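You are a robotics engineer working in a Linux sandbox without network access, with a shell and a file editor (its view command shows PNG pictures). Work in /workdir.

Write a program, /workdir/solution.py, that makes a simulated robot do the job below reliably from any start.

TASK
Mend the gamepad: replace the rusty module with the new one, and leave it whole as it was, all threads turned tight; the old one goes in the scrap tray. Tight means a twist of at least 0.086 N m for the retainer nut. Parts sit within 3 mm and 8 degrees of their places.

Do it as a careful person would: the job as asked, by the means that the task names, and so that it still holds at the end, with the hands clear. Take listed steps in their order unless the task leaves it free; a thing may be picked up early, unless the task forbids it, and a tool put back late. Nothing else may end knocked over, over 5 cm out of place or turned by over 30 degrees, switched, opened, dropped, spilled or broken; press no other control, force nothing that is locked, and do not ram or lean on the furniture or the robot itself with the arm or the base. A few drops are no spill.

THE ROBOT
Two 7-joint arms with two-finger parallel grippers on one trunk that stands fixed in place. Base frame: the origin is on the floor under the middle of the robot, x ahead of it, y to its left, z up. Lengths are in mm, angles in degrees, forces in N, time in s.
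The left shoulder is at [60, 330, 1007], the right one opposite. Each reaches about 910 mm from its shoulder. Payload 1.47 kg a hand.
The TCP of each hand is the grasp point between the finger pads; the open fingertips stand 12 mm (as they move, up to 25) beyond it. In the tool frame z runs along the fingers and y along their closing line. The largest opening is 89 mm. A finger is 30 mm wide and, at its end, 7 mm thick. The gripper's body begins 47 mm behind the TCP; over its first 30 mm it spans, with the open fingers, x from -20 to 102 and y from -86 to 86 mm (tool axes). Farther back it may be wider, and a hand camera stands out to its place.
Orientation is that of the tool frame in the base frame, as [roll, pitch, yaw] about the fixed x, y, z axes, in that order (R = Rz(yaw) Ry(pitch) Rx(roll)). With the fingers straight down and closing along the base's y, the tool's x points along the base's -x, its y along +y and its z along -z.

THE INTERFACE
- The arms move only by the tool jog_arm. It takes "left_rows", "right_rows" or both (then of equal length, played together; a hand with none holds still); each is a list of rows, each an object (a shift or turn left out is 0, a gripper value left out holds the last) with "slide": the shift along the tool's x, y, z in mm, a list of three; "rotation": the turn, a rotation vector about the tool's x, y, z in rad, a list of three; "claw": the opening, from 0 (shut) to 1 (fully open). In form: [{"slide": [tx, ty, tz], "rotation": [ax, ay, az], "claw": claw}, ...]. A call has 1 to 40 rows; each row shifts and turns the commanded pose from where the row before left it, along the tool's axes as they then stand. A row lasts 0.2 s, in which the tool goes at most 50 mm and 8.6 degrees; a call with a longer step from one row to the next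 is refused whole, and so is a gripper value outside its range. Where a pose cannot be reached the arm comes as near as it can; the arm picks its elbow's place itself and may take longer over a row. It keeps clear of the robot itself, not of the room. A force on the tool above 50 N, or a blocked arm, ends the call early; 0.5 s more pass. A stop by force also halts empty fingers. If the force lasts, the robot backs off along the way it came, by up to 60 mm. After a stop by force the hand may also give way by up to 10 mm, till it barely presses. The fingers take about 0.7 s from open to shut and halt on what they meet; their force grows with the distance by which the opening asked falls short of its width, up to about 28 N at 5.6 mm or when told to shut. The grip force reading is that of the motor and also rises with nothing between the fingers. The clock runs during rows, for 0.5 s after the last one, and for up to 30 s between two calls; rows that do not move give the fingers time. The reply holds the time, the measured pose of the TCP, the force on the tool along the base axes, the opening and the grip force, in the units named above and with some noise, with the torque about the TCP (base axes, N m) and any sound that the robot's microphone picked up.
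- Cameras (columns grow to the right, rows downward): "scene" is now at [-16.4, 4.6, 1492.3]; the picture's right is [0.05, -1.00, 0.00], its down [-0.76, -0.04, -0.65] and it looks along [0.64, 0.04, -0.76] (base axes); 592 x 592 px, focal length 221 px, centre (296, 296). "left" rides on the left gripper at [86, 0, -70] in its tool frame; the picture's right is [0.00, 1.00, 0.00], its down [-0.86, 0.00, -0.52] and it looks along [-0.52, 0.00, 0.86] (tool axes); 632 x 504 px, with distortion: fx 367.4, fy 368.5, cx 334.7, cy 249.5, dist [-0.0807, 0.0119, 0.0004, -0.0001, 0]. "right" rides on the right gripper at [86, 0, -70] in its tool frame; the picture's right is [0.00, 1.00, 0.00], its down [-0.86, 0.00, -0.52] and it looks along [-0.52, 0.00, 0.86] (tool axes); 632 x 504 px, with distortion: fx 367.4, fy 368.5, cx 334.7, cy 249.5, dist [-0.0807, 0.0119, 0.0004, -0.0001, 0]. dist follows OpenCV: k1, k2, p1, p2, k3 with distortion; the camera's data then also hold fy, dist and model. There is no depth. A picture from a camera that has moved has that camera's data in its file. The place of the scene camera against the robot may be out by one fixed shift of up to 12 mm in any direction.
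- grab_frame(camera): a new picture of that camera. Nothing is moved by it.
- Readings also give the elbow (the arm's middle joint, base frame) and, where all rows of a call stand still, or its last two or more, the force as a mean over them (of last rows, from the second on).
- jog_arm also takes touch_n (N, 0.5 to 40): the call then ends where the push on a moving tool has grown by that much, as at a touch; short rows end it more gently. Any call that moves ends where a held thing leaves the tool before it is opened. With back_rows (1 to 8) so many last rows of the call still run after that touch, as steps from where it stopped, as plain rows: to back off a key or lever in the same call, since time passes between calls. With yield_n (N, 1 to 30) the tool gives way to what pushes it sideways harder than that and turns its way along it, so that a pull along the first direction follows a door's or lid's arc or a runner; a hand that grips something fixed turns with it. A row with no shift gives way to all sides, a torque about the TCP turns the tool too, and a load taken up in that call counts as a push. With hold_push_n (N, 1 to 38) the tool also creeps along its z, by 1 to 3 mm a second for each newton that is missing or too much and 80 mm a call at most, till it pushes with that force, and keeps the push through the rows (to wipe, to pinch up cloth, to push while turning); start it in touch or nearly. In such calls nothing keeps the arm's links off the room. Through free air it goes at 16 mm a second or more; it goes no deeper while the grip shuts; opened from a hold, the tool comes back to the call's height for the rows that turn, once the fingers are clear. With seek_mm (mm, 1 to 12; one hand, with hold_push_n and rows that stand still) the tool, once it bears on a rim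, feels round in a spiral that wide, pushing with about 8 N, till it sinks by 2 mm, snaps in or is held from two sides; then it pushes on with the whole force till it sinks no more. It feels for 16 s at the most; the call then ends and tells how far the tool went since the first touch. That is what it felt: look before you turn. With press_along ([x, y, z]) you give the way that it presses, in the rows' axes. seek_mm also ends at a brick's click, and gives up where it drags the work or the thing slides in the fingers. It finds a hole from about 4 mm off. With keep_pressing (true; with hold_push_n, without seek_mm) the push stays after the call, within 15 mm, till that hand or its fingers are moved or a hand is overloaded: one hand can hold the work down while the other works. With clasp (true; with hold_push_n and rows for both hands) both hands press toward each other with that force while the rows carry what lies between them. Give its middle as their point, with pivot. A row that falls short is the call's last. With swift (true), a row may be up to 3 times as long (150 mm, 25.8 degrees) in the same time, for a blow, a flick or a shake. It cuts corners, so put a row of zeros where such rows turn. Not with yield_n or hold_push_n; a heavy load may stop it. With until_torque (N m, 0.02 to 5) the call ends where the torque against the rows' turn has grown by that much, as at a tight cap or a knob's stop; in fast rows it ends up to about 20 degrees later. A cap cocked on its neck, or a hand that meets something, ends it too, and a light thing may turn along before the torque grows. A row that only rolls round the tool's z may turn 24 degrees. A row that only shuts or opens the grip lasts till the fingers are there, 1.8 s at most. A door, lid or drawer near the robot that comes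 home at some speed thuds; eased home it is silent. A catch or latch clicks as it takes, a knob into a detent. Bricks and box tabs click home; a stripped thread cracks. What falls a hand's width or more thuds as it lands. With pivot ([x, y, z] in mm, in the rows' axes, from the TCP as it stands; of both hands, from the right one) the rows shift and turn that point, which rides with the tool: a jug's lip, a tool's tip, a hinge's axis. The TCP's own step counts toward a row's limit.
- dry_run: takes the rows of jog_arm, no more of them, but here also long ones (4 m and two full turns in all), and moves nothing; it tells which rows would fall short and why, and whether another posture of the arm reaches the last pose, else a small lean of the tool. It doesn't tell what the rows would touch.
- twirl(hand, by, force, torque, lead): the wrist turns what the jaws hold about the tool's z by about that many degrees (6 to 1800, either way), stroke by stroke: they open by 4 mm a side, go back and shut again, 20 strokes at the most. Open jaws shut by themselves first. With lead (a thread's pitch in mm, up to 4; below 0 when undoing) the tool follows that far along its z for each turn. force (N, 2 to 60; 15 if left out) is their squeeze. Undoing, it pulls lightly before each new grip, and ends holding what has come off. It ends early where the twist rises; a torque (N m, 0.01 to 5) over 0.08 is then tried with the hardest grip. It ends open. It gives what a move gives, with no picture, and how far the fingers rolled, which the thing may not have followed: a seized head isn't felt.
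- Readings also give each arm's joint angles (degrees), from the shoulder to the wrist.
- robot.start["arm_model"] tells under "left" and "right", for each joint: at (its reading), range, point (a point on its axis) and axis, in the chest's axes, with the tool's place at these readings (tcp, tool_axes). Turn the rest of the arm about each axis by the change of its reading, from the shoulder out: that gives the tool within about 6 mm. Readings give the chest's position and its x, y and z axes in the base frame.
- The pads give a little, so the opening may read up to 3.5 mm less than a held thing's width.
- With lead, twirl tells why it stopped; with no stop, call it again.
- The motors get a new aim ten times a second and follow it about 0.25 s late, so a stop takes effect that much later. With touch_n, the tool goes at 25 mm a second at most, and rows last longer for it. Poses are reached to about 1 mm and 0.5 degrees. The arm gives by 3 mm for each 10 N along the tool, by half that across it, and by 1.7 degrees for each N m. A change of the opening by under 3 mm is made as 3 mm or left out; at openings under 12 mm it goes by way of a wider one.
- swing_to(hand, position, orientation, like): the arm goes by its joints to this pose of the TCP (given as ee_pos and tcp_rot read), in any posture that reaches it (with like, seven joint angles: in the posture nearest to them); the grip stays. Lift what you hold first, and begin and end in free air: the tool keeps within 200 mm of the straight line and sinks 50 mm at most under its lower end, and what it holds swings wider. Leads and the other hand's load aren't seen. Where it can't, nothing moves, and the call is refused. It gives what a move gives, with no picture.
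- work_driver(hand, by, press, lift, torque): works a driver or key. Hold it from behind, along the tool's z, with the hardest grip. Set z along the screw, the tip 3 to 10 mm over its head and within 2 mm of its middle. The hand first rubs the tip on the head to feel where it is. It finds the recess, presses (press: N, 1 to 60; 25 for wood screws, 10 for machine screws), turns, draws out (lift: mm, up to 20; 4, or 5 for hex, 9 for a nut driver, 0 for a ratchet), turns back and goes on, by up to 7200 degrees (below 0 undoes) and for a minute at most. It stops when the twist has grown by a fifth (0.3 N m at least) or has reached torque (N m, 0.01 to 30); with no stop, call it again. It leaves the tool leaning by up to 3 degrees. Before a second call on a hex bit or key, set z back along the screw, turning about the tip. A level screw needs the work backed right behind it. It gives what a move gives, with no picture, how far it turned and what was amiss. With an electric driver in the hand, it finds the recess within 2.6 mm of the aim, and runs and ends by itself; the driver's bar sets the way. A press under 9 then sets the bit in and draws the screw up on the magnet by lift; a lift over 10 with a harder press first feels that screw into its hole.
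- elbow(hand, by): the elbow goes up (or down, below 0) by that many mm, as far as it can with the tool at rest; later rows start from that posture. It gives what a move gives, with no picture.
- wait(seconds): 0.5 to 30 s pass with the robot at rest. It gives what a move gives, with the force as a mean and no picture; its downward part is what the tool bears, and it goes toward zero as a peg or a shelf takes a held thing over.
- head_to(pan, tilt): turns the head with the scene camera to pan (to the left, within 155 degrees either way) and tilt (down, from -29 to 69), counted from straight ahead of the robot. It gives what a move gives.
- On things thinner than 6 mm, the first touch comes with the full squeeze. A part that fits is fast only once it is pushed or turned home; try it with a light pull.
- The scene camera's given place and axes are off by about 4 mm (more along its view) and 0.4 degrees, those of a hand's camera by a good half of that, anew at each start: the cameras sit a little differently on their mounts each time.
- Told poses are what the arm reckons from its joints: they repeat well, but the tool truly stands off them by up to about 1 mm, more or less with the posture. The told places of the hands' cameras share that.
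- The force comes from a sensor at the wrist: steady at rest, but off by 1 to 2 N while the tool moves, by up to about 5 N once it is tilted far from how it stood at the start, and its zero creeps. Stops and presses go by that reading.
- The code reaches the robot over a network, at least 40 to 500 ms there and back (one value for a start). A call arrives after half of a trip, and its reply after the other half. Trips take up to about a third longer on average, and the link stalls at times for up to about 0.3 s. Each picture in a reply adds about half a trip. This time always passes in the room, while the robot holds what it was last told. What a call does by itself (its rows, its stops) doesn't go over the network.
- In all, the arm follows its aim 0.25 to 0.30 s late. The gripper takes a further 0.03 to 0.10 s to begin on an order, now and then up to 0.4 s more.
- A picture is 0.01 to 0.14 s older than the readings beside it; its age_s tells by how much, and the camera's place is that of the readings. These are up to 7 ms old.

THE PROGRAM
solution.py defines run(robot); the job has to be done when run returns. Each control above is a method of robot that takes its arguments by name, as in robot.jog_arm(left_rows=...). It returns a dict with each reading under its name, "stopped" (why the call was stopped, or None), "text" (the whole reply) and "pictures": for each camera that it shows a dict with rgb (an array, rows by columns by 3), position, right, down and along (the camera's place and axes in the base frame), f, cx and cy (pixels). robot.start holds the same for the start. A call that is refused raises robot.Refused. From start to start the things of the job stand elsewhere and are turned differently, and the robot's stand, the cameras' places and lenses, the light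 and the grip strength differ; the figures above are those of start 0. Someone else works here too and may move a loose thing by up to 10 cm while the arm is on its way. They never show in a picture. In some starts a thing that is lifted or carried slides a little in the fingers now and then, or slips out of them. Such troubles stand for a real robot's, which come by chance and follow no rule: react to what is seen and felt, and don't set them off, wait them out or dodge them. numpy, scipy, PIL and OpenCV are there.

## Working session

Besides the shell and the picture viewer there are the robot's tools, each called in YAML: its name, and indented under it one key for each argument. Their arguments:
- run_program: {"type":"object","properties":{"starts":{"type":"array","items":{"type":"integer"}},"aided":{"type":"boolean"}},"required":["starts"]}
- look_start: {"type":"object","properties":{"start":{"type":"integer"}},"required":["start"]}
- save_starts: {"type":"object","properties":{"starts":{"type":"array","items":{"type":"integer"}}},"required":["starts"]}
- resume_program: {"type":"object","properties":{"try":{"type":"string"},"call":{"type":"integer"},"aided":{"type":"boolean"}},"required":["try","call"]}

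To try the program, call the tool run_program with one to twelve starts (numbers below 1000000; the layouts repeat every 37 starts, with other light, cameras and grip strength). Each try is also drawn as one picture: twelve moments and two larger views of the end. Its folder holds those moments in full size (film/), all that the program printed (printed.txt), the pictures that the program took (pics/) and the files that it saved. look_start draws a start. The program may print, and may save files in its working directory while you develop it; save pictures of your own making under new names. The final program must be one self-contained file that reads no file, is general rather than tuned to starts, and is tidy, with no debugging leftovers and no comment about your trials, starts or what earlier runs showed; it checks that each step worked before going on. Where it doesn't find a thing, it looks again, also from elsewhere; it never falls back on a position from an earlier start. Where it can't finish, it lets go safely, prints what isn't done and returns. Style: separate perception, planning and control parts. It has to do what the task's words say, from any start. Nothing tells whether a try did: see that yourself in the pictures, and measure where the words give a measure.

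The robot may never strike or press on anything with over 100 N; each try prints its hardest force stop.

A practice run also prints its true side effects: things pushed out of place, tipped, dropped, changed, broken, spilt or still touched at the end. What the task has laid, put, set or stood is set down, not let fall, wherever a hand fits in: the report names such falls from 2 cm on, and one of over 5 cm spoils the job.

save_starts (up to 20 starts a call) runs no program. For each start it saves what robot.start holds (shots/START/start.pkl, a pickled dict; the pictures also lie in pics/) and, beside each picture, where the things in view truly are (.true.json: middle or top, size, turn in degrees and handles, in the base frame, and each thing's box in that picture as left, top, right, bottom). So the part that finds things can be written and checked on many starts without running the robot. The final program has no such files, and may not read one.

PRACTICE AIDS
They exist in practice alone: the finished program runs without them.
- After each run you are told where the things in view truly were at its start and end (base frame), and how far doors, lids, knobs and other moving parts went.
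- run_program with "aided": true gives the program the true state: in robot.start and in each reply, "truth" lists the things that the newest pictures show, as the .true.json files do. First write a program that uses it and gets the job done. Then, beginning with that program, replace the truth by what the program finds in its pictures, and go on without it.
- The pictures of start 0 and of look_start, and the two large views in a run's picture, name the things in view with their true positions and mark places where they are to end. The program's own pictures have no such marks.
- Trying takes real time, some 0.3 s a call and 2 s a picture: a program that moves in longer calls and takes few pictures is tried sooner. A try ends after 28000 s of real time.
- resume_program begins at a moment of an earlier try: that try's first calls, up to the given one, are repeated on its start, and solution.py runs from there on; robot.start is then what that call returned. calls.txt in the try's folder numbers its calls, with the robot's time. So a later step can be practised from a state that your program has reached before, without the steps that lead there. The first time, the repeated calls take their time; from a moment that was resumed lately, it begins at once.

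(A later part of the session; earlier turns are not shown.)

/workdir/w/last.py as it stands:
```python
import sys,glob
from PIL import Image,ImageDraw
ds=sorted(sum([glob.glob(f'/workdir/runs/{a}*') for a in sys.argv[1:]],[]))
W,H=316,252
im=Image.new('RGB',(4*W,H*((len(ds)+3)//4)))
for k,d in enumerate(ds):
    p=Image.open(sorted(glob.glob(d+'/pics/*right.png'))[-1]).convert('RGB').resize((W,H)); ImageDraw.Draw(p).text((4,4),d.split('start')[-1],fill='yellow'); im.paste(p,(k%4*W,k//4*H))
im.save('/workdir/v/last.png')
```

```bash
cd /workdir && cat src/d_plan.py
```

```text
# ======================================================================================
# Planning
# ======================================================================================

WIDEST, HOVER = 89.0, 50.0
DOWN = np.diag([-1.0, 1.0, -1.0])
CAMERA = frame((86, 0, -70), spin('y', -31.2) @ spin('z', 90))

# A way to take a thing: the hand's pose in the thing's axes, its opening before, the width it then reads,
# how the thing can be set down with it, what speaks against it, and by how much the width may be off.
Grip = namedtuple('Grip', 'pose opening width rest cost play', defaults=(np.eye(4), 0.0, 3.5))


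def hand_axes(side, tilt=0.0, roll=0.0):
    """Axes of a hand whose wrist leans to the bearing `side`; without roll its camera is there too."""
    return spin('z', side + 180) @ spin('y', -tilt) @ DOWN @ spin('z', roll)


def upright(x, y, z, look):
    """A hand that points straight down, with its camera looking towards the bearing `look`."""
    return frame((x, y, z), hand_axes(look + 180))


def leaning(point, side, tilt, roll=0.0, opening=0.0):
    """A leaning hand whose fingertips are lowest at the point."""
    axes = hand_axes(side, tilt, roll)
    corners = np.c_[box(15.5, opening / 2 + 6.5), np.full(4, fingertip(opening))] @ axes.T
    return frame(point - corners[corners[:, 2] < corners[:, 2].min() + 0.3].mean(0), axes)


GRIPS = {'left cap': Grip(upright(0, 0, 31.5, 320), 30, 18.9), 'right cap': Grip(upright(0, 0, 31.5, 218), 30, 18.9),
         'cross': Grip(upright(0, 0, 27.5, 315), 32, 21),
         'shell': Grip(leaning((6, 18, 5.6), 0, 27, 180, 58.5), 72, 58.5),
         'nut': Grip(upright(0, 0, 27.5, 180), 24, 16), 'bar': Grip(upright(0, 0, 26.2, 180), 28, 18),
         'module': Grip(upright(0, 0, 31, 180), 29, 20), 'old module': Grip(upright(0, 0, 31, 180), 34, 23, play=6.5)}

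# Ways for the left hand to bear on the pad, clear of the right hand that pulls a part.
ON_SHELL = [leaning((0, -6, 46), side, 63, -90) for side in (267, 262, 272)]
ON_STICK = [frame((-30, 9, 54), hand_axes(side, 75, 180)) @ frame((15.5, 0, -17)) for side in (225, 215, 205, 195, 235)]
HOLDS = {'left cap': ON_SHELL, 'right cap': ON_SHELL, 'cross': ON_SHELL, 'shell': ON_STICK, 'right module': ON_STICK,
         'left module': [leaning((-69, -26, 15), side, 55, -90) for side in (235, 228, 220, 212, 205, 245, 197, 190)]}


def grip_for(name):
    return GRIPS.get(name) or GRIPS[name.split()[-1]]


def thumb_for(seat):
    """The shut hand on top of a part, to press it home."""
    if seat == 'shell':
        return Grip(upright(0, 9, 32 + fingertip(0), 180), 0, 0)
    top = KINDS[kind(seat)][0].corners[:, 2].max()
    return Grip(frame((top + fingertip(0)) * UP, grip_for(seat).pose[:3, :3]), 0, 0)


def stances():
    """Every (pose in the pad's axes, opening) that the right hand takes up to work on the pad."""
    return ([(SEATS[seat] @ grip_for(seat).pose, grip_for(seat).opening) for seat in SEATS]
            + [(SEATS['nut'] @ upright(0, 0, 28, look), 24) for look in (240, 300, 360)])


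def wrist_roll(pose, shoulder):
    """Roll of the hand from 0 to 360; the wrist's stop lies where the camera faces the shoulder."""
    return -bearing(carry(inverse(pose), shoulder)) % 360


def slack(pose, shoulder):
    """How much farther the arm could stretch than it has to for this pose."""
    x, y, z = carry(inverse(pose), shoulder)
    return 640 - np.hypot(np.hypot(x, y) - 76, z + 247)


def sideways(pose, shoulder):
    """By how much a leaning hand points to the left of its arm."""
    return wrap(bearing(-pose[:3, 2]) - bearing(shoulder - carry(pose, -247 * UP)))


def wrist_is_free(pose, shoulder, side):
    """Whether the wrist keeps off its stops; a flat hand in line with its arm would force the elbow down."""
    if side == 'right':
        return abs(wrist_roll(pose, shoulder) - 180) < 150
    return not -18 < sideways(pose, shoulder) < 28


def glide(start, goal, roll, stride):
    """Poses along a straight line, with about that much roll on the way; also the exact roll."""
    turn = start[:3, :3].T @ goal[:3, :3]
    axis = np.cross(UP, turn[:, 2])
    tilt = np.arctan2(length(axis), turn[2, 2])
    swing = axis / (length(axis) + 1e-12) * tilt
    twist = roll + wrap(yaw_of(Rotation.from_rotvec(-swing).as_matrix() @ turn) - roll)
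    shift = goal[:3, 3] - start[:3, 3]
    count = int(np.ceil(max(length(shift) / stride, np.hypot(np.degrees(tilt), twist) / 8.4, 1)))
    shares = np.arange(1, count + 1) / count
    return [frame(start[:3, 3] + share * shift,
                  start[:3, :3] @ Rotation.from_rotvec(share * swing).as_matrix() @ spin('z', share * twist))
            for share in shares], twist


def path(start, goals, stride, shoulder, joint=None):
    """Poses through the goals, a row apart; given the last joint's angle, they roll the way that it allows."""
    poses = [start]
    for goal in goals:
        ahead = 0.0
        if joint is not None:
            roll = joint + 175 + wrap(wrist_roll(poses[-1], shoulder) - joint - 175)
            ahead = wrist_roll(goal, shoulder) - roll
            if abs(joint + wrap(ahead)) < 165:
                ahead = wrap(ahead)
        legs, twist = glide(poses[-1], goal, ahead, stride)
        poses += legs + legs[-1:]
        joint = None if joint is None else joint + twist
    return poses


class Space:
    """The heights that a hand and its load have to clear."""

    def __init__(self, scene, but=(), cloud=np.empty((0, 3)), margin=10, floor=-4):
        self.margin, self.zoom = margin, 4 if 0 < margin < CELL else 1
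        leaflets = np.kron(grown(scene.heights, 12 * (margin > 2)), np.ones((self.zoom,) * 2, np.float32)) - 4
        heights = np.full_like(leaflets, floor)
        solids = [carry(pose, np.vstack(solid[:2])) for shape, pose in scene.things(*but) for solid in shape.solids]
        for points in sorted(solids, key=lambda points: points[:, 2].max()):
            outline = cv2.convexHull(np.c_[cells(points, self.zoom)[::-1]].astype(np.int32))
            cv2.fillConvexPoly(heights, outline, max(floor, points[:, 2].max() - scene.top + 1 + margin / 2))
        np.maximum.at(heights, cells(cloud, self.zoom), cloud[:, 2] - scene.top + 11)
        self.heights = scene.top + grown(np.maximum(heights, leaflets), margin * self.zoom)

    def rise(self, points):
        """How far the points have to go up to be clear."""
        return (self.heights[cells(points, self.zoom)] - points[:, 2]).max()

    def clears(self, points):
        return self.rise(points) < 0.1

    def route(self, start, goal, shoulder, between, cloud):
        """Stations up, across and down, as low and as straight as is clear and within reach.

        `between` gives the poses along a list of stations, and `cloud` the points that move with a pose."""
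        least = min(5.0, slack(start, shoulder), slack(goal, shoulder)) - 2

        def lifted(pose, height):
            poses = (moved(pose, rise * UP) for rise in np.arange(height - pose[2, 3], 0, -15))
            return next((high for high in poses if slack(high, shoulder) > least), pose)

        for extra, inwards in sorted(product(range(0, 420, 15), (0, 70, 140, 210)), key=sum):
            ends = [lifted(pose, min(start[2, 3], goal[2, 3]) + extra) for pose in (start, goal)]
            inner = [moved(pose, inwards * heading(bearing(shoulder - pose[:3, 3]))) for pose in ends if inwards]
            way = [ends[0], *inner, ends[1]]
            if all(least < slack(pose, shoulder) < 440 and self.clears(cloud(pose)) for pose in between(way)):
                return [pose for pose in way if pose is not start and pose is not goal] + [goal]
        return None


class Planner:
    """Chooses grips and places, and keeps free the room that later steps need."""

    MARGINS = (13, 9, 5)

    def __init__(self, scene, shoulders):
        self.scene, self.shoulders, self.claims = scene, shoulders, {}
        self.to_pull = set(HOLDS)

    def suits(self, pose, opening, space, side='right', spare=15):
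        """Whether a hand can stand at the pose and come down to it."""
        shoulder = self.shoulders[side]
        return (spare < min(slack(pose, shoulder), slack(moved(pose, 70 * UP), shoulder)) < 380
                and wrist_is_free(pose, shoulder, side) and space.clears(arm_points(pose, opening, shoulder)))

    def spaces(self, *but):
        """The room round the things, with ever smaller margins."""
        return (Space(self.scene, but, margin=margin) for margin in self.MARGINS)

    def arms_keep_apart(self, right, left, margin):
        joints = arm_joints(right, self.shoulders['right']), arm_joints(left, self.shoulders['left'])
        return forearm_gap(*joints) > 155 + 3 * margin

    def hold(self, seat, pad, spaces, spare=8):
        """The first way of holding the pad at this pose that suits, or None."""
        return next((hold for space in spaces for hold in HOLDS[seat]
                     if self.suits(pad @ hold, 0, space, 'left', spare)
                     and self.arms_keep_apart(pad @ SEATS[seat] @ grip_for(seat).pose, pad @ hold, space.margin)), None)

    def gateway(self, pose):
        """The left hand above a pose and turned well aside; by way of it the wrist bends without flipping over."""
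        shoulder, root, space = self.shoulders['left'], carry(pose, -247 * UP), Space(self.scene, margin=18, floor=50)
        aside = sideways(pose, shoulder)
        turned = flat(*root, np.sign(aside) * max(0, 60 - abs(aside))) @ moved(pose, -root)
        poses = [moved(turned, rise * UP) for rise in range(60, 300, 20)]
        return next((high for high in poses if space.clears(arm_points(high, 0, shoulder))), poses[-1])

    def perch(self, pose):
        """The left hand nearly level and high over its rest, turned to the same side of its arm as at this pose."""
        shoulder, root = self.shoulders['left'], np.array([540.0, 430.0, 1200.0])
        roll = yaw_of(hand_axes(bearing(-pose[:3, 2]), 180 - tilt_of(pose)).T @ pose[:3, :3])
        side = bearing(shoulder - root) + np.copysign(90, sideways(pose, shoulder))
        return frame(root, hand_axes(side, 82, roll)) @ frame(247 * UP)

    def pad_grips(self, *poses, but=()):
        """The grips on the pad that suit at all these poses of it."""
        space = Space(self.scene, ['pad', *but], margin=3)
        return [grip for grip in standing_grips('pad', 14.0 if 'shell' in self.scene.fitted else -3.0)
                if all(self.suits(pose @ grip.pose, grip.opening, space, spare=5) for pose in poses)]

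    def workable(self, pad, space, spare=8):
        return (all(self.suits(pad @ pose, opening, space, 'right', spare) for pose, opening in stances())
                and all(self.hold(seat, pad, [space], spare) is not None for seat in self.to_pull))

    def places(self, name, rests, margin, price, claims=(), but=()):
        """Poses for a thing on free bench, cheapest first; `rests` lists (cost, pose over the origin)."""
        scene, shape = self.scene, self.scene.shape(name)
        inland = CELL * ndimage.distance_transform_edt(scene.extent)
        free = scene.bare & (inland > 14) & (Space(scene, [name, *but], margin=0).heights < scene.top - 3)
        height = carry(rests[0][1], shape.corners)[:, 2].max()
        for cloud in claims:
            free[cells(cloud[cloud[:, 2] < scene.top + height + 15])] = False
        room = CELL * ndimage.distance_transform_edt(free)
        spots = np.argwhere(room[::2, ::2] > margin) * 2 * CELL + CORNER
        found = []
        for cost, rest in rests:
            outline = carry(rest, shape.points[::1 + len(shape.points) // 150])[:, :2]
            fitting = spots[room[cells(spots[:, None] + outline)].min(1) > margin]
            risks = 3 * np.maximum(0, 60 - inland[cells(fitting[:, None] + outline)].min(1))
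            found += [(cost + risk + price(spot), spot, rest) for spot, risk in zip(fitting, risks)]
        return (moved(rest, (*spot, scene.top)) for _, spot, rest in sorted(found, key=lambda place: place[0]))

    def work_pose(self, *but):
        """A place and turn of the pad where both hands can get at it, with its front to the robot."""
        now = self.scene.pose('pad')
        facing = wrap(bearing(-now[:2, 3]) - 270)
        rests = [(3 * abs(turn), flat(0, 0, 0, facing + turn)) for turn in range(-20, 61, 5)]

        def price(spot):
            return 0.3 * length(spot - now[:2, 3]) + abs(length(spot - self.shoulders['right'][:2]) - 560)

        for margin, space in zip(self.MARGINS, self.spaces('pad', *but)):
            for pose in self.places('pad', rests, margin + 5, price, but=but):
                if self.workable(pose, space, 8 + margin) and self.pad_grips(now, pose, but=but):
                    return pose
        raise Trouble('there is no room to work on the pad')

    def pad_place_near(self, wanted):
        """This pose for the pad or, if something has got in the way, the nearest one that is free."""
        if Space(self.scene, ['pad'], margin=1).clears(carry(wanted, BODY.points)) and self.pad_grips(wanted):
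            return wanted
        rests = [(abs(turn), flat(0, 0, 0, yaw_of(wanted) + turn)) for turn in range(-20, 21, 10)]
        places = self.places('pad', rests, 5, lambda spot: length(spot - wanted[:2, 3]))
        return next((pose for pose in places if self.pad_grips(pose)), self.scene.pose('pad'))

    def claim_work(self, *pads):
        """Keep the room free that the pad at these poses, and the hands on it, will still need."""
        spaces, clouds = list(self.spaces('pad', 'new module')), []
        for pad in pads:
            holds = [self.hold(seat, pad, spaces) for seat in self.to_pull]
            hands = stances() + [(hold, 0) for hold in holds if hold is not None]
            clouds += [carry(pad, BODY.points)] + [carry(pad @ pose, hand_points(opening)) for pose, opening in hands]
        self.claims['pad'] = np.vstack(clouds)

    def reserve(self, pad):
        """Before the pad goes to this pose, keep room for the work on it and for its two big parts."""
        later = Planner(copy(self.scene), self.shoulders)
        later.scene.loose = {'pad': pad, 'tray': self.scene.pose('tray')}
        for name, seats in (('bar', MODULES), ('shell', MODULES | {'shell'})):
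            later.to_pull = seats
            later.claim_work(pad)
            later.claim(name, later.parking(name, grip_for(name)))
        self.claims = later.claims
        self.claim_work(pad)

    def viewpoints(self, point):
        """Poses from which the hand's camera sees a point from all round, leaning as little as may be."""
        side, space = bearing(self.shoulders['right'] - point), Space(self.scene, margin=18)
        for roll, distance in ((70, 120), (125, 210), (180, 120), (235, 120), (290, 210)):
            poses = (frame(point, hand_axes(side, tilt, roll)) @ frame(-distance * UP) for tilt in range(0, 50, 8))
            yield from islice((pose for pose in poses if self.suits(pose, WIDEST, space)), 1)

    def bare_spot(self):
        """A pose for the shut hand with its fingertips on free bench."""
        touch = Grip(upright(0, 0, fingertip(0), 180), 0, 0)
        return self.parking('nut', touch) @ touch.pose

    def claim(self, name, pose):
        """Keep a part's place free, and the room for the hand that will come back for it."""
        grip = grip_for(name)
        self.claims[name] = np.vstack([carry(pose @ grip.pose, hand_points(grip.opening)),
                                       carry(pose, KINDS[kind(name)][0].points)])

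    def parking(self, name, grip, holder=None):
        """A free place near the pad where this grip can set the thing down, and where it can be taken again."""
        pad, shoulder = self.scene.pose('pad')[:2, 3], self.shoulders['right'][:2]
        rest, next_grips = grip.rest, grips_after(name, grip.rest)
        yaw = bearing(self.scene.pose(name)[:3, :3] @ rest[0, :3])
        rests = [(0.5 * abs(turn), flat(0, 0, 0, yaw + turn) @ rest) for turn in range(-180, 180, 20)]
        cloud = np.empty((0, 3)) if holder is None else arm_points(holder, 0, self.shoulders['left'])
        claims = [points for owner, points in self.claims.items() if owner != name] + [cloud * (1, 1, 0)]

        def price(spot):
            return length(spot - pad) + abs(length(spot - shoulder) - (740 if name == 'shell' else 540))

        for margin in self.MARGINS:
            space = Space(self.scene, [name], np.vstack([cloud + 22 * heading(turn) for turn in (0, 120, 240)]), margin)
            for pose in self.places(name, rests, margin + 5, price, claims):
                if ((holder is None or self.arms_keep_apart(pose @ grip.pose, holder, margin + 2))
                        and all(any(self.suits(pose @ one.pose, one.opening, space, spare=15 + margin) for one in grips)
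                                for grips in ([grip], next_grips))):
                    return pose
        raise Trouble(f'there is no room to set the {name} down')

    def choose(self, name, grips, hand):
        """The grip that suits with most room, least lean and least roll from where the hand is."""
        pose, shoulder = self.scene.pose(name), self.shoulders['right']

        def cost(option):
            grip, space = option
            roll = abs(wrist_roll(pose @ grip.pose, shoulder) - wrist_roll(hand, shoulder))
            return grip.cost - tilt_of(pose @ grip.pose) + 0.1 * roll - 8 * space.margin

        spaces = [*self.spaces(name), Space(self.scene, [name], margin=2)]
        for grip, space in sorted(product(grips, spaces), key=cost):
            if self.suits(pose @ grip.pose, grip.opening, space, spare=-6 if space is spaces[-1] else 3 + space.margin):
                return grip
        raise Trouble(f'no grip suits the {name}')

    def rescue_grips(self, name):
        if name == 'shell':
            return standing_grips(name)
        return any_grips(name, self.scene.pose(name), Space(self.scene, [name], margin=2, floor=0.6).rise)

    def drag(self, name):
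        """For a part that no grip suits: a pose of the shut hand on top of it, and a shift into the open."""
        scene, shoulder = self.scene, self.shoulders['right']
        points, space = carry(scene.pose(name), scene.shape(name).points), Space(scene, [name], margin=2)
        upper = points[points[:, 2] > points[:, 2].max() - 0.3 * np.ptp(points[:, 2])]
        top = np.r_[upper.mean(0)[:2], upper[:, 2].max()]
        free = scene.bare & (Space(scene, [name], margin=0).heights < points[:, 2].min() + 3)
        room = CELL * (ndimage.distance_transform_edt(free) - ndimage.distance_transform_edt(~free))

        def cost(shift):
            gaps = np.minimum(room[cells(points + np.linspace(0, shift, 9)[:, None])].min(1), 35)
            freed = any(self.suits(moved(scene.pose(name), shift) @ grip.pose, grip.opening, space, spare=5)
                        for grip in standing_grips(name))
            return (10 * max(0.0, min(gaps[0], 12) - gaps.min()) - gaps[-1] + 0.1 * length(shift) - 60 * freed
                    + 1.5 * max(0.0, length((top + shift - shoulder)[:2]) - 690))

        shifts = sorted((far * heading(turn) for far in (25, 45, 70, 100) for turn in range(0, 360, 20)), key=cost)
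        poses = [leaning(top, bearing(shoulder - top) + aside, tilt, roll) for tilt in (0, 25, 45, 60)
                 for aside in (0, 40, -40)[:1 + tilt] for roll in (180, 150, 210, 120, 240, 90, 270)]
        for shift, pose in product(shifts[:12], poses):
            if all(self.suits(moved(pose, share * shift), 0, space, spare=-6) for share in (0, 0.25, 0.5, 1)):
                return pose, shift
        raise Trouble(f'the {name} cannot be got at')

    def is_ready(self, name):
        """Whether a part stands on the bench, in nothing's way and where a usual grip suits."""
        scene, space, under = self.scene, Space(self.scene, [name], margin=5), np.zeros(CELLS)
        points = carry(scene.pose(name), scene.shape(name).points)
        under[cells(points)] = points[:, 2].max() + 10
        under = grown(under, 4)
        return (scene.stands(name)
                and all((cloud[:, 2] > under[cells(cloud)]).all() for owner, cloud in self.claims.items() if owner != name)
                and any(self.suits(scene.pose(name) @ grip.pose, grip.opening, space) for grip in standing_grips(name)))

    def drop_point(self, grip):
        """A pose for the old module on the floor of the tray, leaning no more than the reach asks for."""
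        tray, shoulder = self.scene.pose('tray'), self.shoulders['right']
        space = Space(self.scene, ['tray', 'old module'])
        for tilt in (0, 8, 16, 24):
            for x, turn in ((x, turn) for x in (0, -14, 14) for turn in (90, 270, 0, 180)):
                lean = Rotation.from_rotvec(np.radians(tilt) * heading(bearing(shoulder - tray[:3, 3]) + 90))
                pose = tray @ flat(x, 0, 4 + tilt / 4, turn)
                pose[:3, :3] = lean.as_matrix() @ pose[:3, :3]
                if self.suits(pose @ grip.pose, grip.opening, space):
                    return pose
        raise Trouble('the tray is out of reach')


def standing_grips(name, height=0.0):
    """Grips on a thing that stands on the bench, the usual one first."""
    usual = grip_for('shell' if name == 'pad' else name)
    if name in ('pad', 'shell'):
        poses = [usual.pose, leaning((-6, 18, 5.6), 180, 27, 180, 58.5), upright(0, 18, 28, 0), upright(0, 18, 28, 180)]
    else:
        poses = [turn @ usual.pose for turn in turns(name)]
    return [usual._replace(pose=moved(pose, height * UP), cost=50 * (pose is not poses[0])) for pose in poses]


def hand_reach(pose, opening, slope):
    """Points over the hand, sunk the more the farther back they are, so that only the fingertips may come close."""
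    points = hand_points(round(opening))
    return carry(pose, points) + slope * (points[:, 2:] - fingertip(opening)) * UP


def righted(shape, hand, opening, now):
    """The rest in which a hand can set a part down, and what speaks against it.

    That is upright, else tilted so little that it sinks onto its foot, else on its side, else as it lies now."""
    axis = unit(np.cross(UP, hand[:3, 2]) + 1e-9)
    safe = np.degrees(np.arctan2(*np.ptp(shape.corners, axis=0)[1:])) - 8
    for tilt in [0] + [tilt for tilt in (25, 50, 90) if not safe < tilt < 90 and tilt < tilt_of(now) - 20]:
        rest = resting(shape, Rotation.from_rotvec(np.radians(tilt) * axis).as_matrix())
        fall = max(0.0, -hand_reach(rest @ hand, opening, 0.2)[:, 2].min())
        if fall < 8:
            return moved(rest, fall * UP), 1.5 * tilt + 3 * fall + 50 * abs((rest @ hand)[2, 1])
    return resting(shape, now[:3, :3]), 1.5 * tilt_of(now) + 30


def any_grips(name, pose, rise):
    """Grips across the faces of a part in any attitude; `rise` tells how far points have to go up to be clear."""
    shape = KINDS[kind(name)][0]
    points, lines = carry(pose, shape.points), shape.planes[:shape.firsts[1], :3] @ pose[:3, :3].T
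    middle = np.r_[points.mean(0)[:2], max(points[:, 2].min(), points[:, 2].mean() - 12)]

    def grip_at(line, pitch, offset):
        down, width = unit(line[2] * line - UP), np.ptp(points @ line)
        axes, tip = np.c_[np.cross(line, down), line, down] @ spin('y', pitch), fingertip(width)
        hand = frame(middle + offset * np.cross(line, down) - axes @ (-15.5 * np.sign(axes[2, 0]) * bool(pitch), 0, tip), axes)
        hand = moved(hand, line * (np.mean([(points @ line).min(), (points @ line).max()]) - hand[:3, 3] @ line))
        hand = moved(hand, max(0, *(rise(hand_reach(hand, opening, 0.11)) for opening in (width, width + 10))) * UP)
        x, y, z = carry(inverse(hand), points).T
        depth = np.minimum(tip - z, 15.5 - np.abs(x))
        hold = min(depth[side * y > width / 2 - 2.5].max(initial=0) for side in (1, -1))
        if hold < 3 or width > 60:
            return None
        rest, cost = righted(shape, inverse(pose) @ hand, width + 10, pose)
        return Grip(inverse(pose) @ hand, width + 10, width, rest, cost + width + 0.5 * abs(offset) - 4 * min(hold, 9))

    offsets = np.arange(-2 * round(shape.radius / 2), shape.radius, 2)
    fans = ([grip_at(line, pitch, offset) for offset in offsets]
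            for line in lines[np.abs(lines[:, 2]) < 0.72] for pitch in (0, 20, -20, 35, -35, 55, 62))
    return [min(filter(None, fan), key=lambda grip: grip.cost) for fan in fans if any(fan)]


def grips_after(name, rest):
    """The grips by which a part will be taken again once it has been set down in this rest."""
    if tilt_of(rest) < 60:
        return [grip._replace(pose=inverse(rest) @ grip.pose) for grip in standing_grips(name)]
    grips = any_grips(name, rest, lambda points: 0.6 - points[:, 2].min())
    return [grip for grip in grips if grip.cost < min(other.cost for other in grips) + 30]
```

```bash
cd /workdir && python3 w/last.py 070; ls runs/070_start129 runs/070_start129/pics | head -80; cat runs/070_start129/printed.txt; cat runs/070_start129/calls.txt | cut -c1-200; cat mk.py; cat dev.py
```

```text
runs/070_start129:
calls.txt
film
film.png
pics
printed.txt
solution.py

runs/070_start129/pics:
000_left.json
000_left.png
000_right.json
000_right.png
000_scene.json
000_scene.png
008_right.json
008_right.png
010_right.json
010_right.png
013_right.json
013_right.png
015_right.json
015_right.png
022_right.json
022_right.png
024_right.json
024_right.png
027_right.json
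027_right.png
029_right.json
029_right.png
032_right.json
032_right.png
036_right.json
036_right.png
048_right.json
048_right.png
050_right.json
050_right.png
053_right.json
053_right.png
056_right.json
056_right.png
060_right.json
060_right.png
063_right.json
063_right.png
Mishap: no clear way was found.
Mishap: no clear way was found.
Mishap: no clear way was found.
Mishap: no clear way was found.
Mishap: no clear way was found.
Mishap: no clear way was found.
Giving up: it went wrong again and again. Not done: stand the new module up; take off the left cap; take off the right cap; take off the cross; take off the shell; unscrew the nut; lift off the bar; find the rusty module; scrap the rusty module; fit the new module; lay the bar on; screw the nut on; fit the shell; fit the cross; fit the right cap; fit the left cap; put the pad back.
1 1.5 s jog_arm
2 2.9 s jog_arm
3 4.4 s jog_arm
4 7.2 s swing_to
5 12.5 s jog_arm
6 12.8 s grab_frame
7 15.1 s jog_arm
8 15.3 s grab_frame
9 17.6 s jog_arm
10 17.8 s grab_frame
11 20.2 s jog_arm
12 20.5 s grab_frame
13 29.3 s jog_arm
14 33.0 s jog_arm
15 39.0 s jog_arm
16 40.2 s elbow
17 40.5 s grab_frame
18 43.0 s jog_arm
19 43.2 s grab_frame
20 45.7 s jog_arm
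21 46.0 s grab_frame
22 48.5 s jog_arm
23 48.7 s grab_frame
24 51.5 s jog_arm
25 51.7 s grab_frame
26 60.0 s jog_arm
27 61.2 s elbow
28 61.5 s grab_frame
29 64.7 s jog_arm
30 66.4 s jog_arm
31 67.8 s jog_arm
32 70.6 s jog_arm
33 73.2 s jog_arm
34 74.3 s jog_arm
35 75.7 s jog_arm
36 78.3 s jog_arm
37 78.5 s grab_frame
38 81.0 s jog_arm
39 81.3 s grab_frame
40 83.8 s jog_arm
41 84.0 s grab_frame
42 86.5 s jog_arm
43 87.7 s elbow
44 88.0 s grab_frame
45 90.5 s jog_arm
46 91.7 s elbow
47 91.9 s grab_frame
48 110.8 s jog_arm
49 111.0 s grab_frame
50 113.4 s jog_arm
51 115.0 s jog_arm
52 116.5 s jog_arm
53 118.1 s jog_arm
54 119.6 s jog_arm
55 121.2 s jog_arm
56 125.4 s jog_arm
"""mk.py [run:step] [stop] [extra.py]: dev build"""
import sys,glob,pickle
parts=[open(f).read().rstrip('\n') for f in sorted(glob.glob('/workdir/src/?_*.py'))]
cfg=''
for a in sys.argv[1:]:
    if ':' in a:
        r,k=a.split(':'); d=glob.glob(f'/workdir/runs/{r}*' if '_' not in r else f'/workdir/runs/{r}')[0]; f=f'{d}/ck{k}.pkl'; cfg+=f'RESUME.append({f!r})\n'; print('resume',d.split('/')[-1],'call',pickle.load(open(f,'rb'))['n'])
    elif a.isdigit(): cfg+=f'STOP={a}\n'
    else: cfg+=open(a).read()+'\n'
parts.append(open('/workdir/t/dev.py').read().replace('#CONFIG',cfg))
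open('/workdir/solution.py','w').write('\n\n\n'.join(parts)+'\n'); compile(open('/workdir/solution.py').read(),'solution.py','exec')
import numpy as np, cv2, json
from scipy.spatial.transform import Rotation as Rot
def Rrpy(r): return Rot.from_euler('xyz',r,degrees=True).as_matrix()
def rpy(R): return Rot.from_matrix(R).as_euler('xyz',degrees=True).tolist()
def Rz(a): return Rot.from_euler('z',a,degrees=True).as_matrix()
def Ry(a): return Rot.from_euler('y',a,degrees=True).as_matrix()
def Rx(a): return Rot.from_euler('x',a,degrees=True).as_matrix()
DOWN=np.diag([-1.,1,-1])
CAMP=np.array([86.,0,-70])
CAMR=np.array([[0,1,0],[-0.8555,0,-0.5178],[-0.5178,0,0.8555]]).T  # columns right, down, along
class Bot:
    def __init__(s,robot):
        s.r=robot; s.last=robot.start; s.n=0
    def pose(s,h):
        return np.array(s.last[h+'_ee_pos'],float),Rrpy(s.last[h+'_tcp_rot'])
    def rows(s,h,p,R,step=40,ang=8,claw=None):
        p0,R0=s.pose(h)
        rv=Rot.from_matrix(R0.T@R).as_rotvec()
        n=int(max(1,np.ceil(np.linalg.norm(p-p0)/step),np.ceil(np.degrees(np.linalg.norm(rv))/ang)))
        out=[];Rc=R0
        for i in range(n):
            row={'slide':(Rc.T@(p-p0)/n).tolist(),'rotation':(rv/n).tolist()}
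            if claw is not None: row['claw']=claw
            out.append(row); Rc=Rc@Rot.from_rotvec(rv/n).as_matrix()
        return out
    def jog(s,h,rows,**k):
        s.last=s.r.jog_arm(**{h+'_rows':rows},**k); return s.last
    def move(s,h,p,R,step=40,ang=8,claw=None,**k):
        rows=s.rows(h,np.array(p,float),R,step,ang,claw)
        for i in range(0,len(rows),40):
            s.jog(h,rows[i:i+40],**k)
            if s.last['stopped']: break
        s.say(h,'move')
        return s.last
    def say(s,h,tag):
        l=s.last
        if tag=='move' and not l['stopped'] and 'heard' not in l['text'] and np.linalg.norm(l[h+'_wrist_force'])<3: return
        print(tag,h,'t',l['t'],'p',l[h+'_ee_pos'],'r',l[h+'_tcp_rot'],'F',l[h+'_wrist_force'],'M',l[h+'_moment'],'w',l[h+'_width'],'gf',l[h+'_gripper_force'],'stop',(l['stopped'] or '')[10:60], [x for x in l['text'].split('\n') if not x.startswith(('stopped in','left_','right_','t:','chest','head','left joints','right joints'))])
    def grip(s,h,mm):
        s.jog(h,[{'claw':float(np.clip(mm/89.,0,1))}]); s.say(h,'grip')
    def pic(s,c):
        r=s.r.grab_frame(camera=c); return r
    def look(s,h,campos,target,up=(0,0,1)):
        a=np.array(target,float)-campos;a/=np.linalg.norm(a)
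        d=np.array(up,float);d=d-a*(d@a);d/=np.linalg.norm(d)
        r=np.cross(d,a)
        R=np.c_[r,d,a]@CAMR.T
        R=Rot.from_matrix(R).as_matrix()
        return np.array(campos,float)-R@CAMP,R
def tool(yaw): return Rz(yaw)@DOWN   # yaw: direction in which the camera looks
def truth(r,name):
    return [t for t in r['truth'] if t['name']==name and 'centre' in t]
def down(b,h,mm,n,step=2.0,**k):
    m=int(np.ceil(abs(mm)/step)); p,R=b.pose(h)
    b.jog(h,[{'slide':(R.T@np.array([0,0,-mm/m])).tolist()}]*m,touch_n=n,**k); b.say(h,'down')
def rest(b,h,s=0.5):
    b.last=b.r.wait(seconds=s); b.say(h,'rest')
PAD=np.array([634,-49,0.]); PY=-58
def W(x,y,z): return PAD+Rz(PY)@np.array([x,y,z])
def tell(r,*names):
    for t in r['truth']:
        if 'centre' in t and t['name'] not in ('leaflet','scrap tray') and (not names or t['name'] in names):
            l=Rz(-PY)@(np.array(t['centre'])-PAD); print('   ',t['name'],t['centre'],'local',l.round(1).tolist(),t['size'],t['yaw'],t['tilt'],t['foot_top_z'])

def lean(az,tilt,roll=0):
    """tool whose wrist lies toward azimuth az, tilt from the vertical; roll 0: camera underneath"""
    return Rz(az+180)@Ry(-tilt)@DOWN@Rz(roll)
def both(b,tag):
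    b.say('left',tag); b.say('right',tag)

def hold(b,x,y,z,az,tilt=45,n=30,roll=0):
    RL=lean(az,tilt,roll)
    L=W(x,y,z)-RL@np.array([15*np.cos(np.radians(roll)),-5.5*np.sin(np.radians(roll)),25.])
    b.move('left',L+[0,0,40],RL,claw=0); print(b.last['left_joint angles'])
    b.move('left',L+[0,0,8],RL)
    down(b,'left',25,5,1.5)
    b.jog('left',[{}]*5,hold_push_n=n,keep_pressing=True,press_along=(RL.T@np.array([-.33,.18,-.93])).tolist()); b.say('left','press')
def pull(b,h,n=14):
    p0,R0=b.pose(h); 
    for i in range(n):
        b.jog(h,[{'slide':[0,0,-1.5]}]*2); l=b.last
        print('  pull',l[h+'_ee_pos'],l[h+'_wrist_force'],l['left_ee_pos'],l['left_wrist_force'],l['stopped'], 'heard' in l['text'])
        if 'heard' in l['text'] or l[h+'_ee_pos'][2]>p0[2]+10: break
def park(b,h,xy,ztcp,R,w=36):
    p,R0=b.pose(h); b.move(h,[p[0],p[1],max(p[2],880)],R0)
    b.move(h,[xy[0],xy[1],880],R); b.move(h,[xy[0],xy[1],ztcp+6],R); down(b,h,15,2,1); b.grip(h,w); b.move(h,[xy[0],xy[1],860],R)
def stroke(b,h,deg,w_open,dz=0,**k):
    n=int(np.ceil(abs(deg)/23)); a=np.radians(deg)/n
    b.jog(h,[{'claw':0}]+[{'rotation':[0,0,a],'slide':[0,0,dz/n]}]*n+[{}],**k)
def back(b,h,deg,w_open):
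    n=int(np.ceil(abs(deg)/23)); a=np.radians(deg)/n
    b.jog(h,[{'claw':w_open/89}]+[{'rotation':[0,0,-a]}]*n)
```

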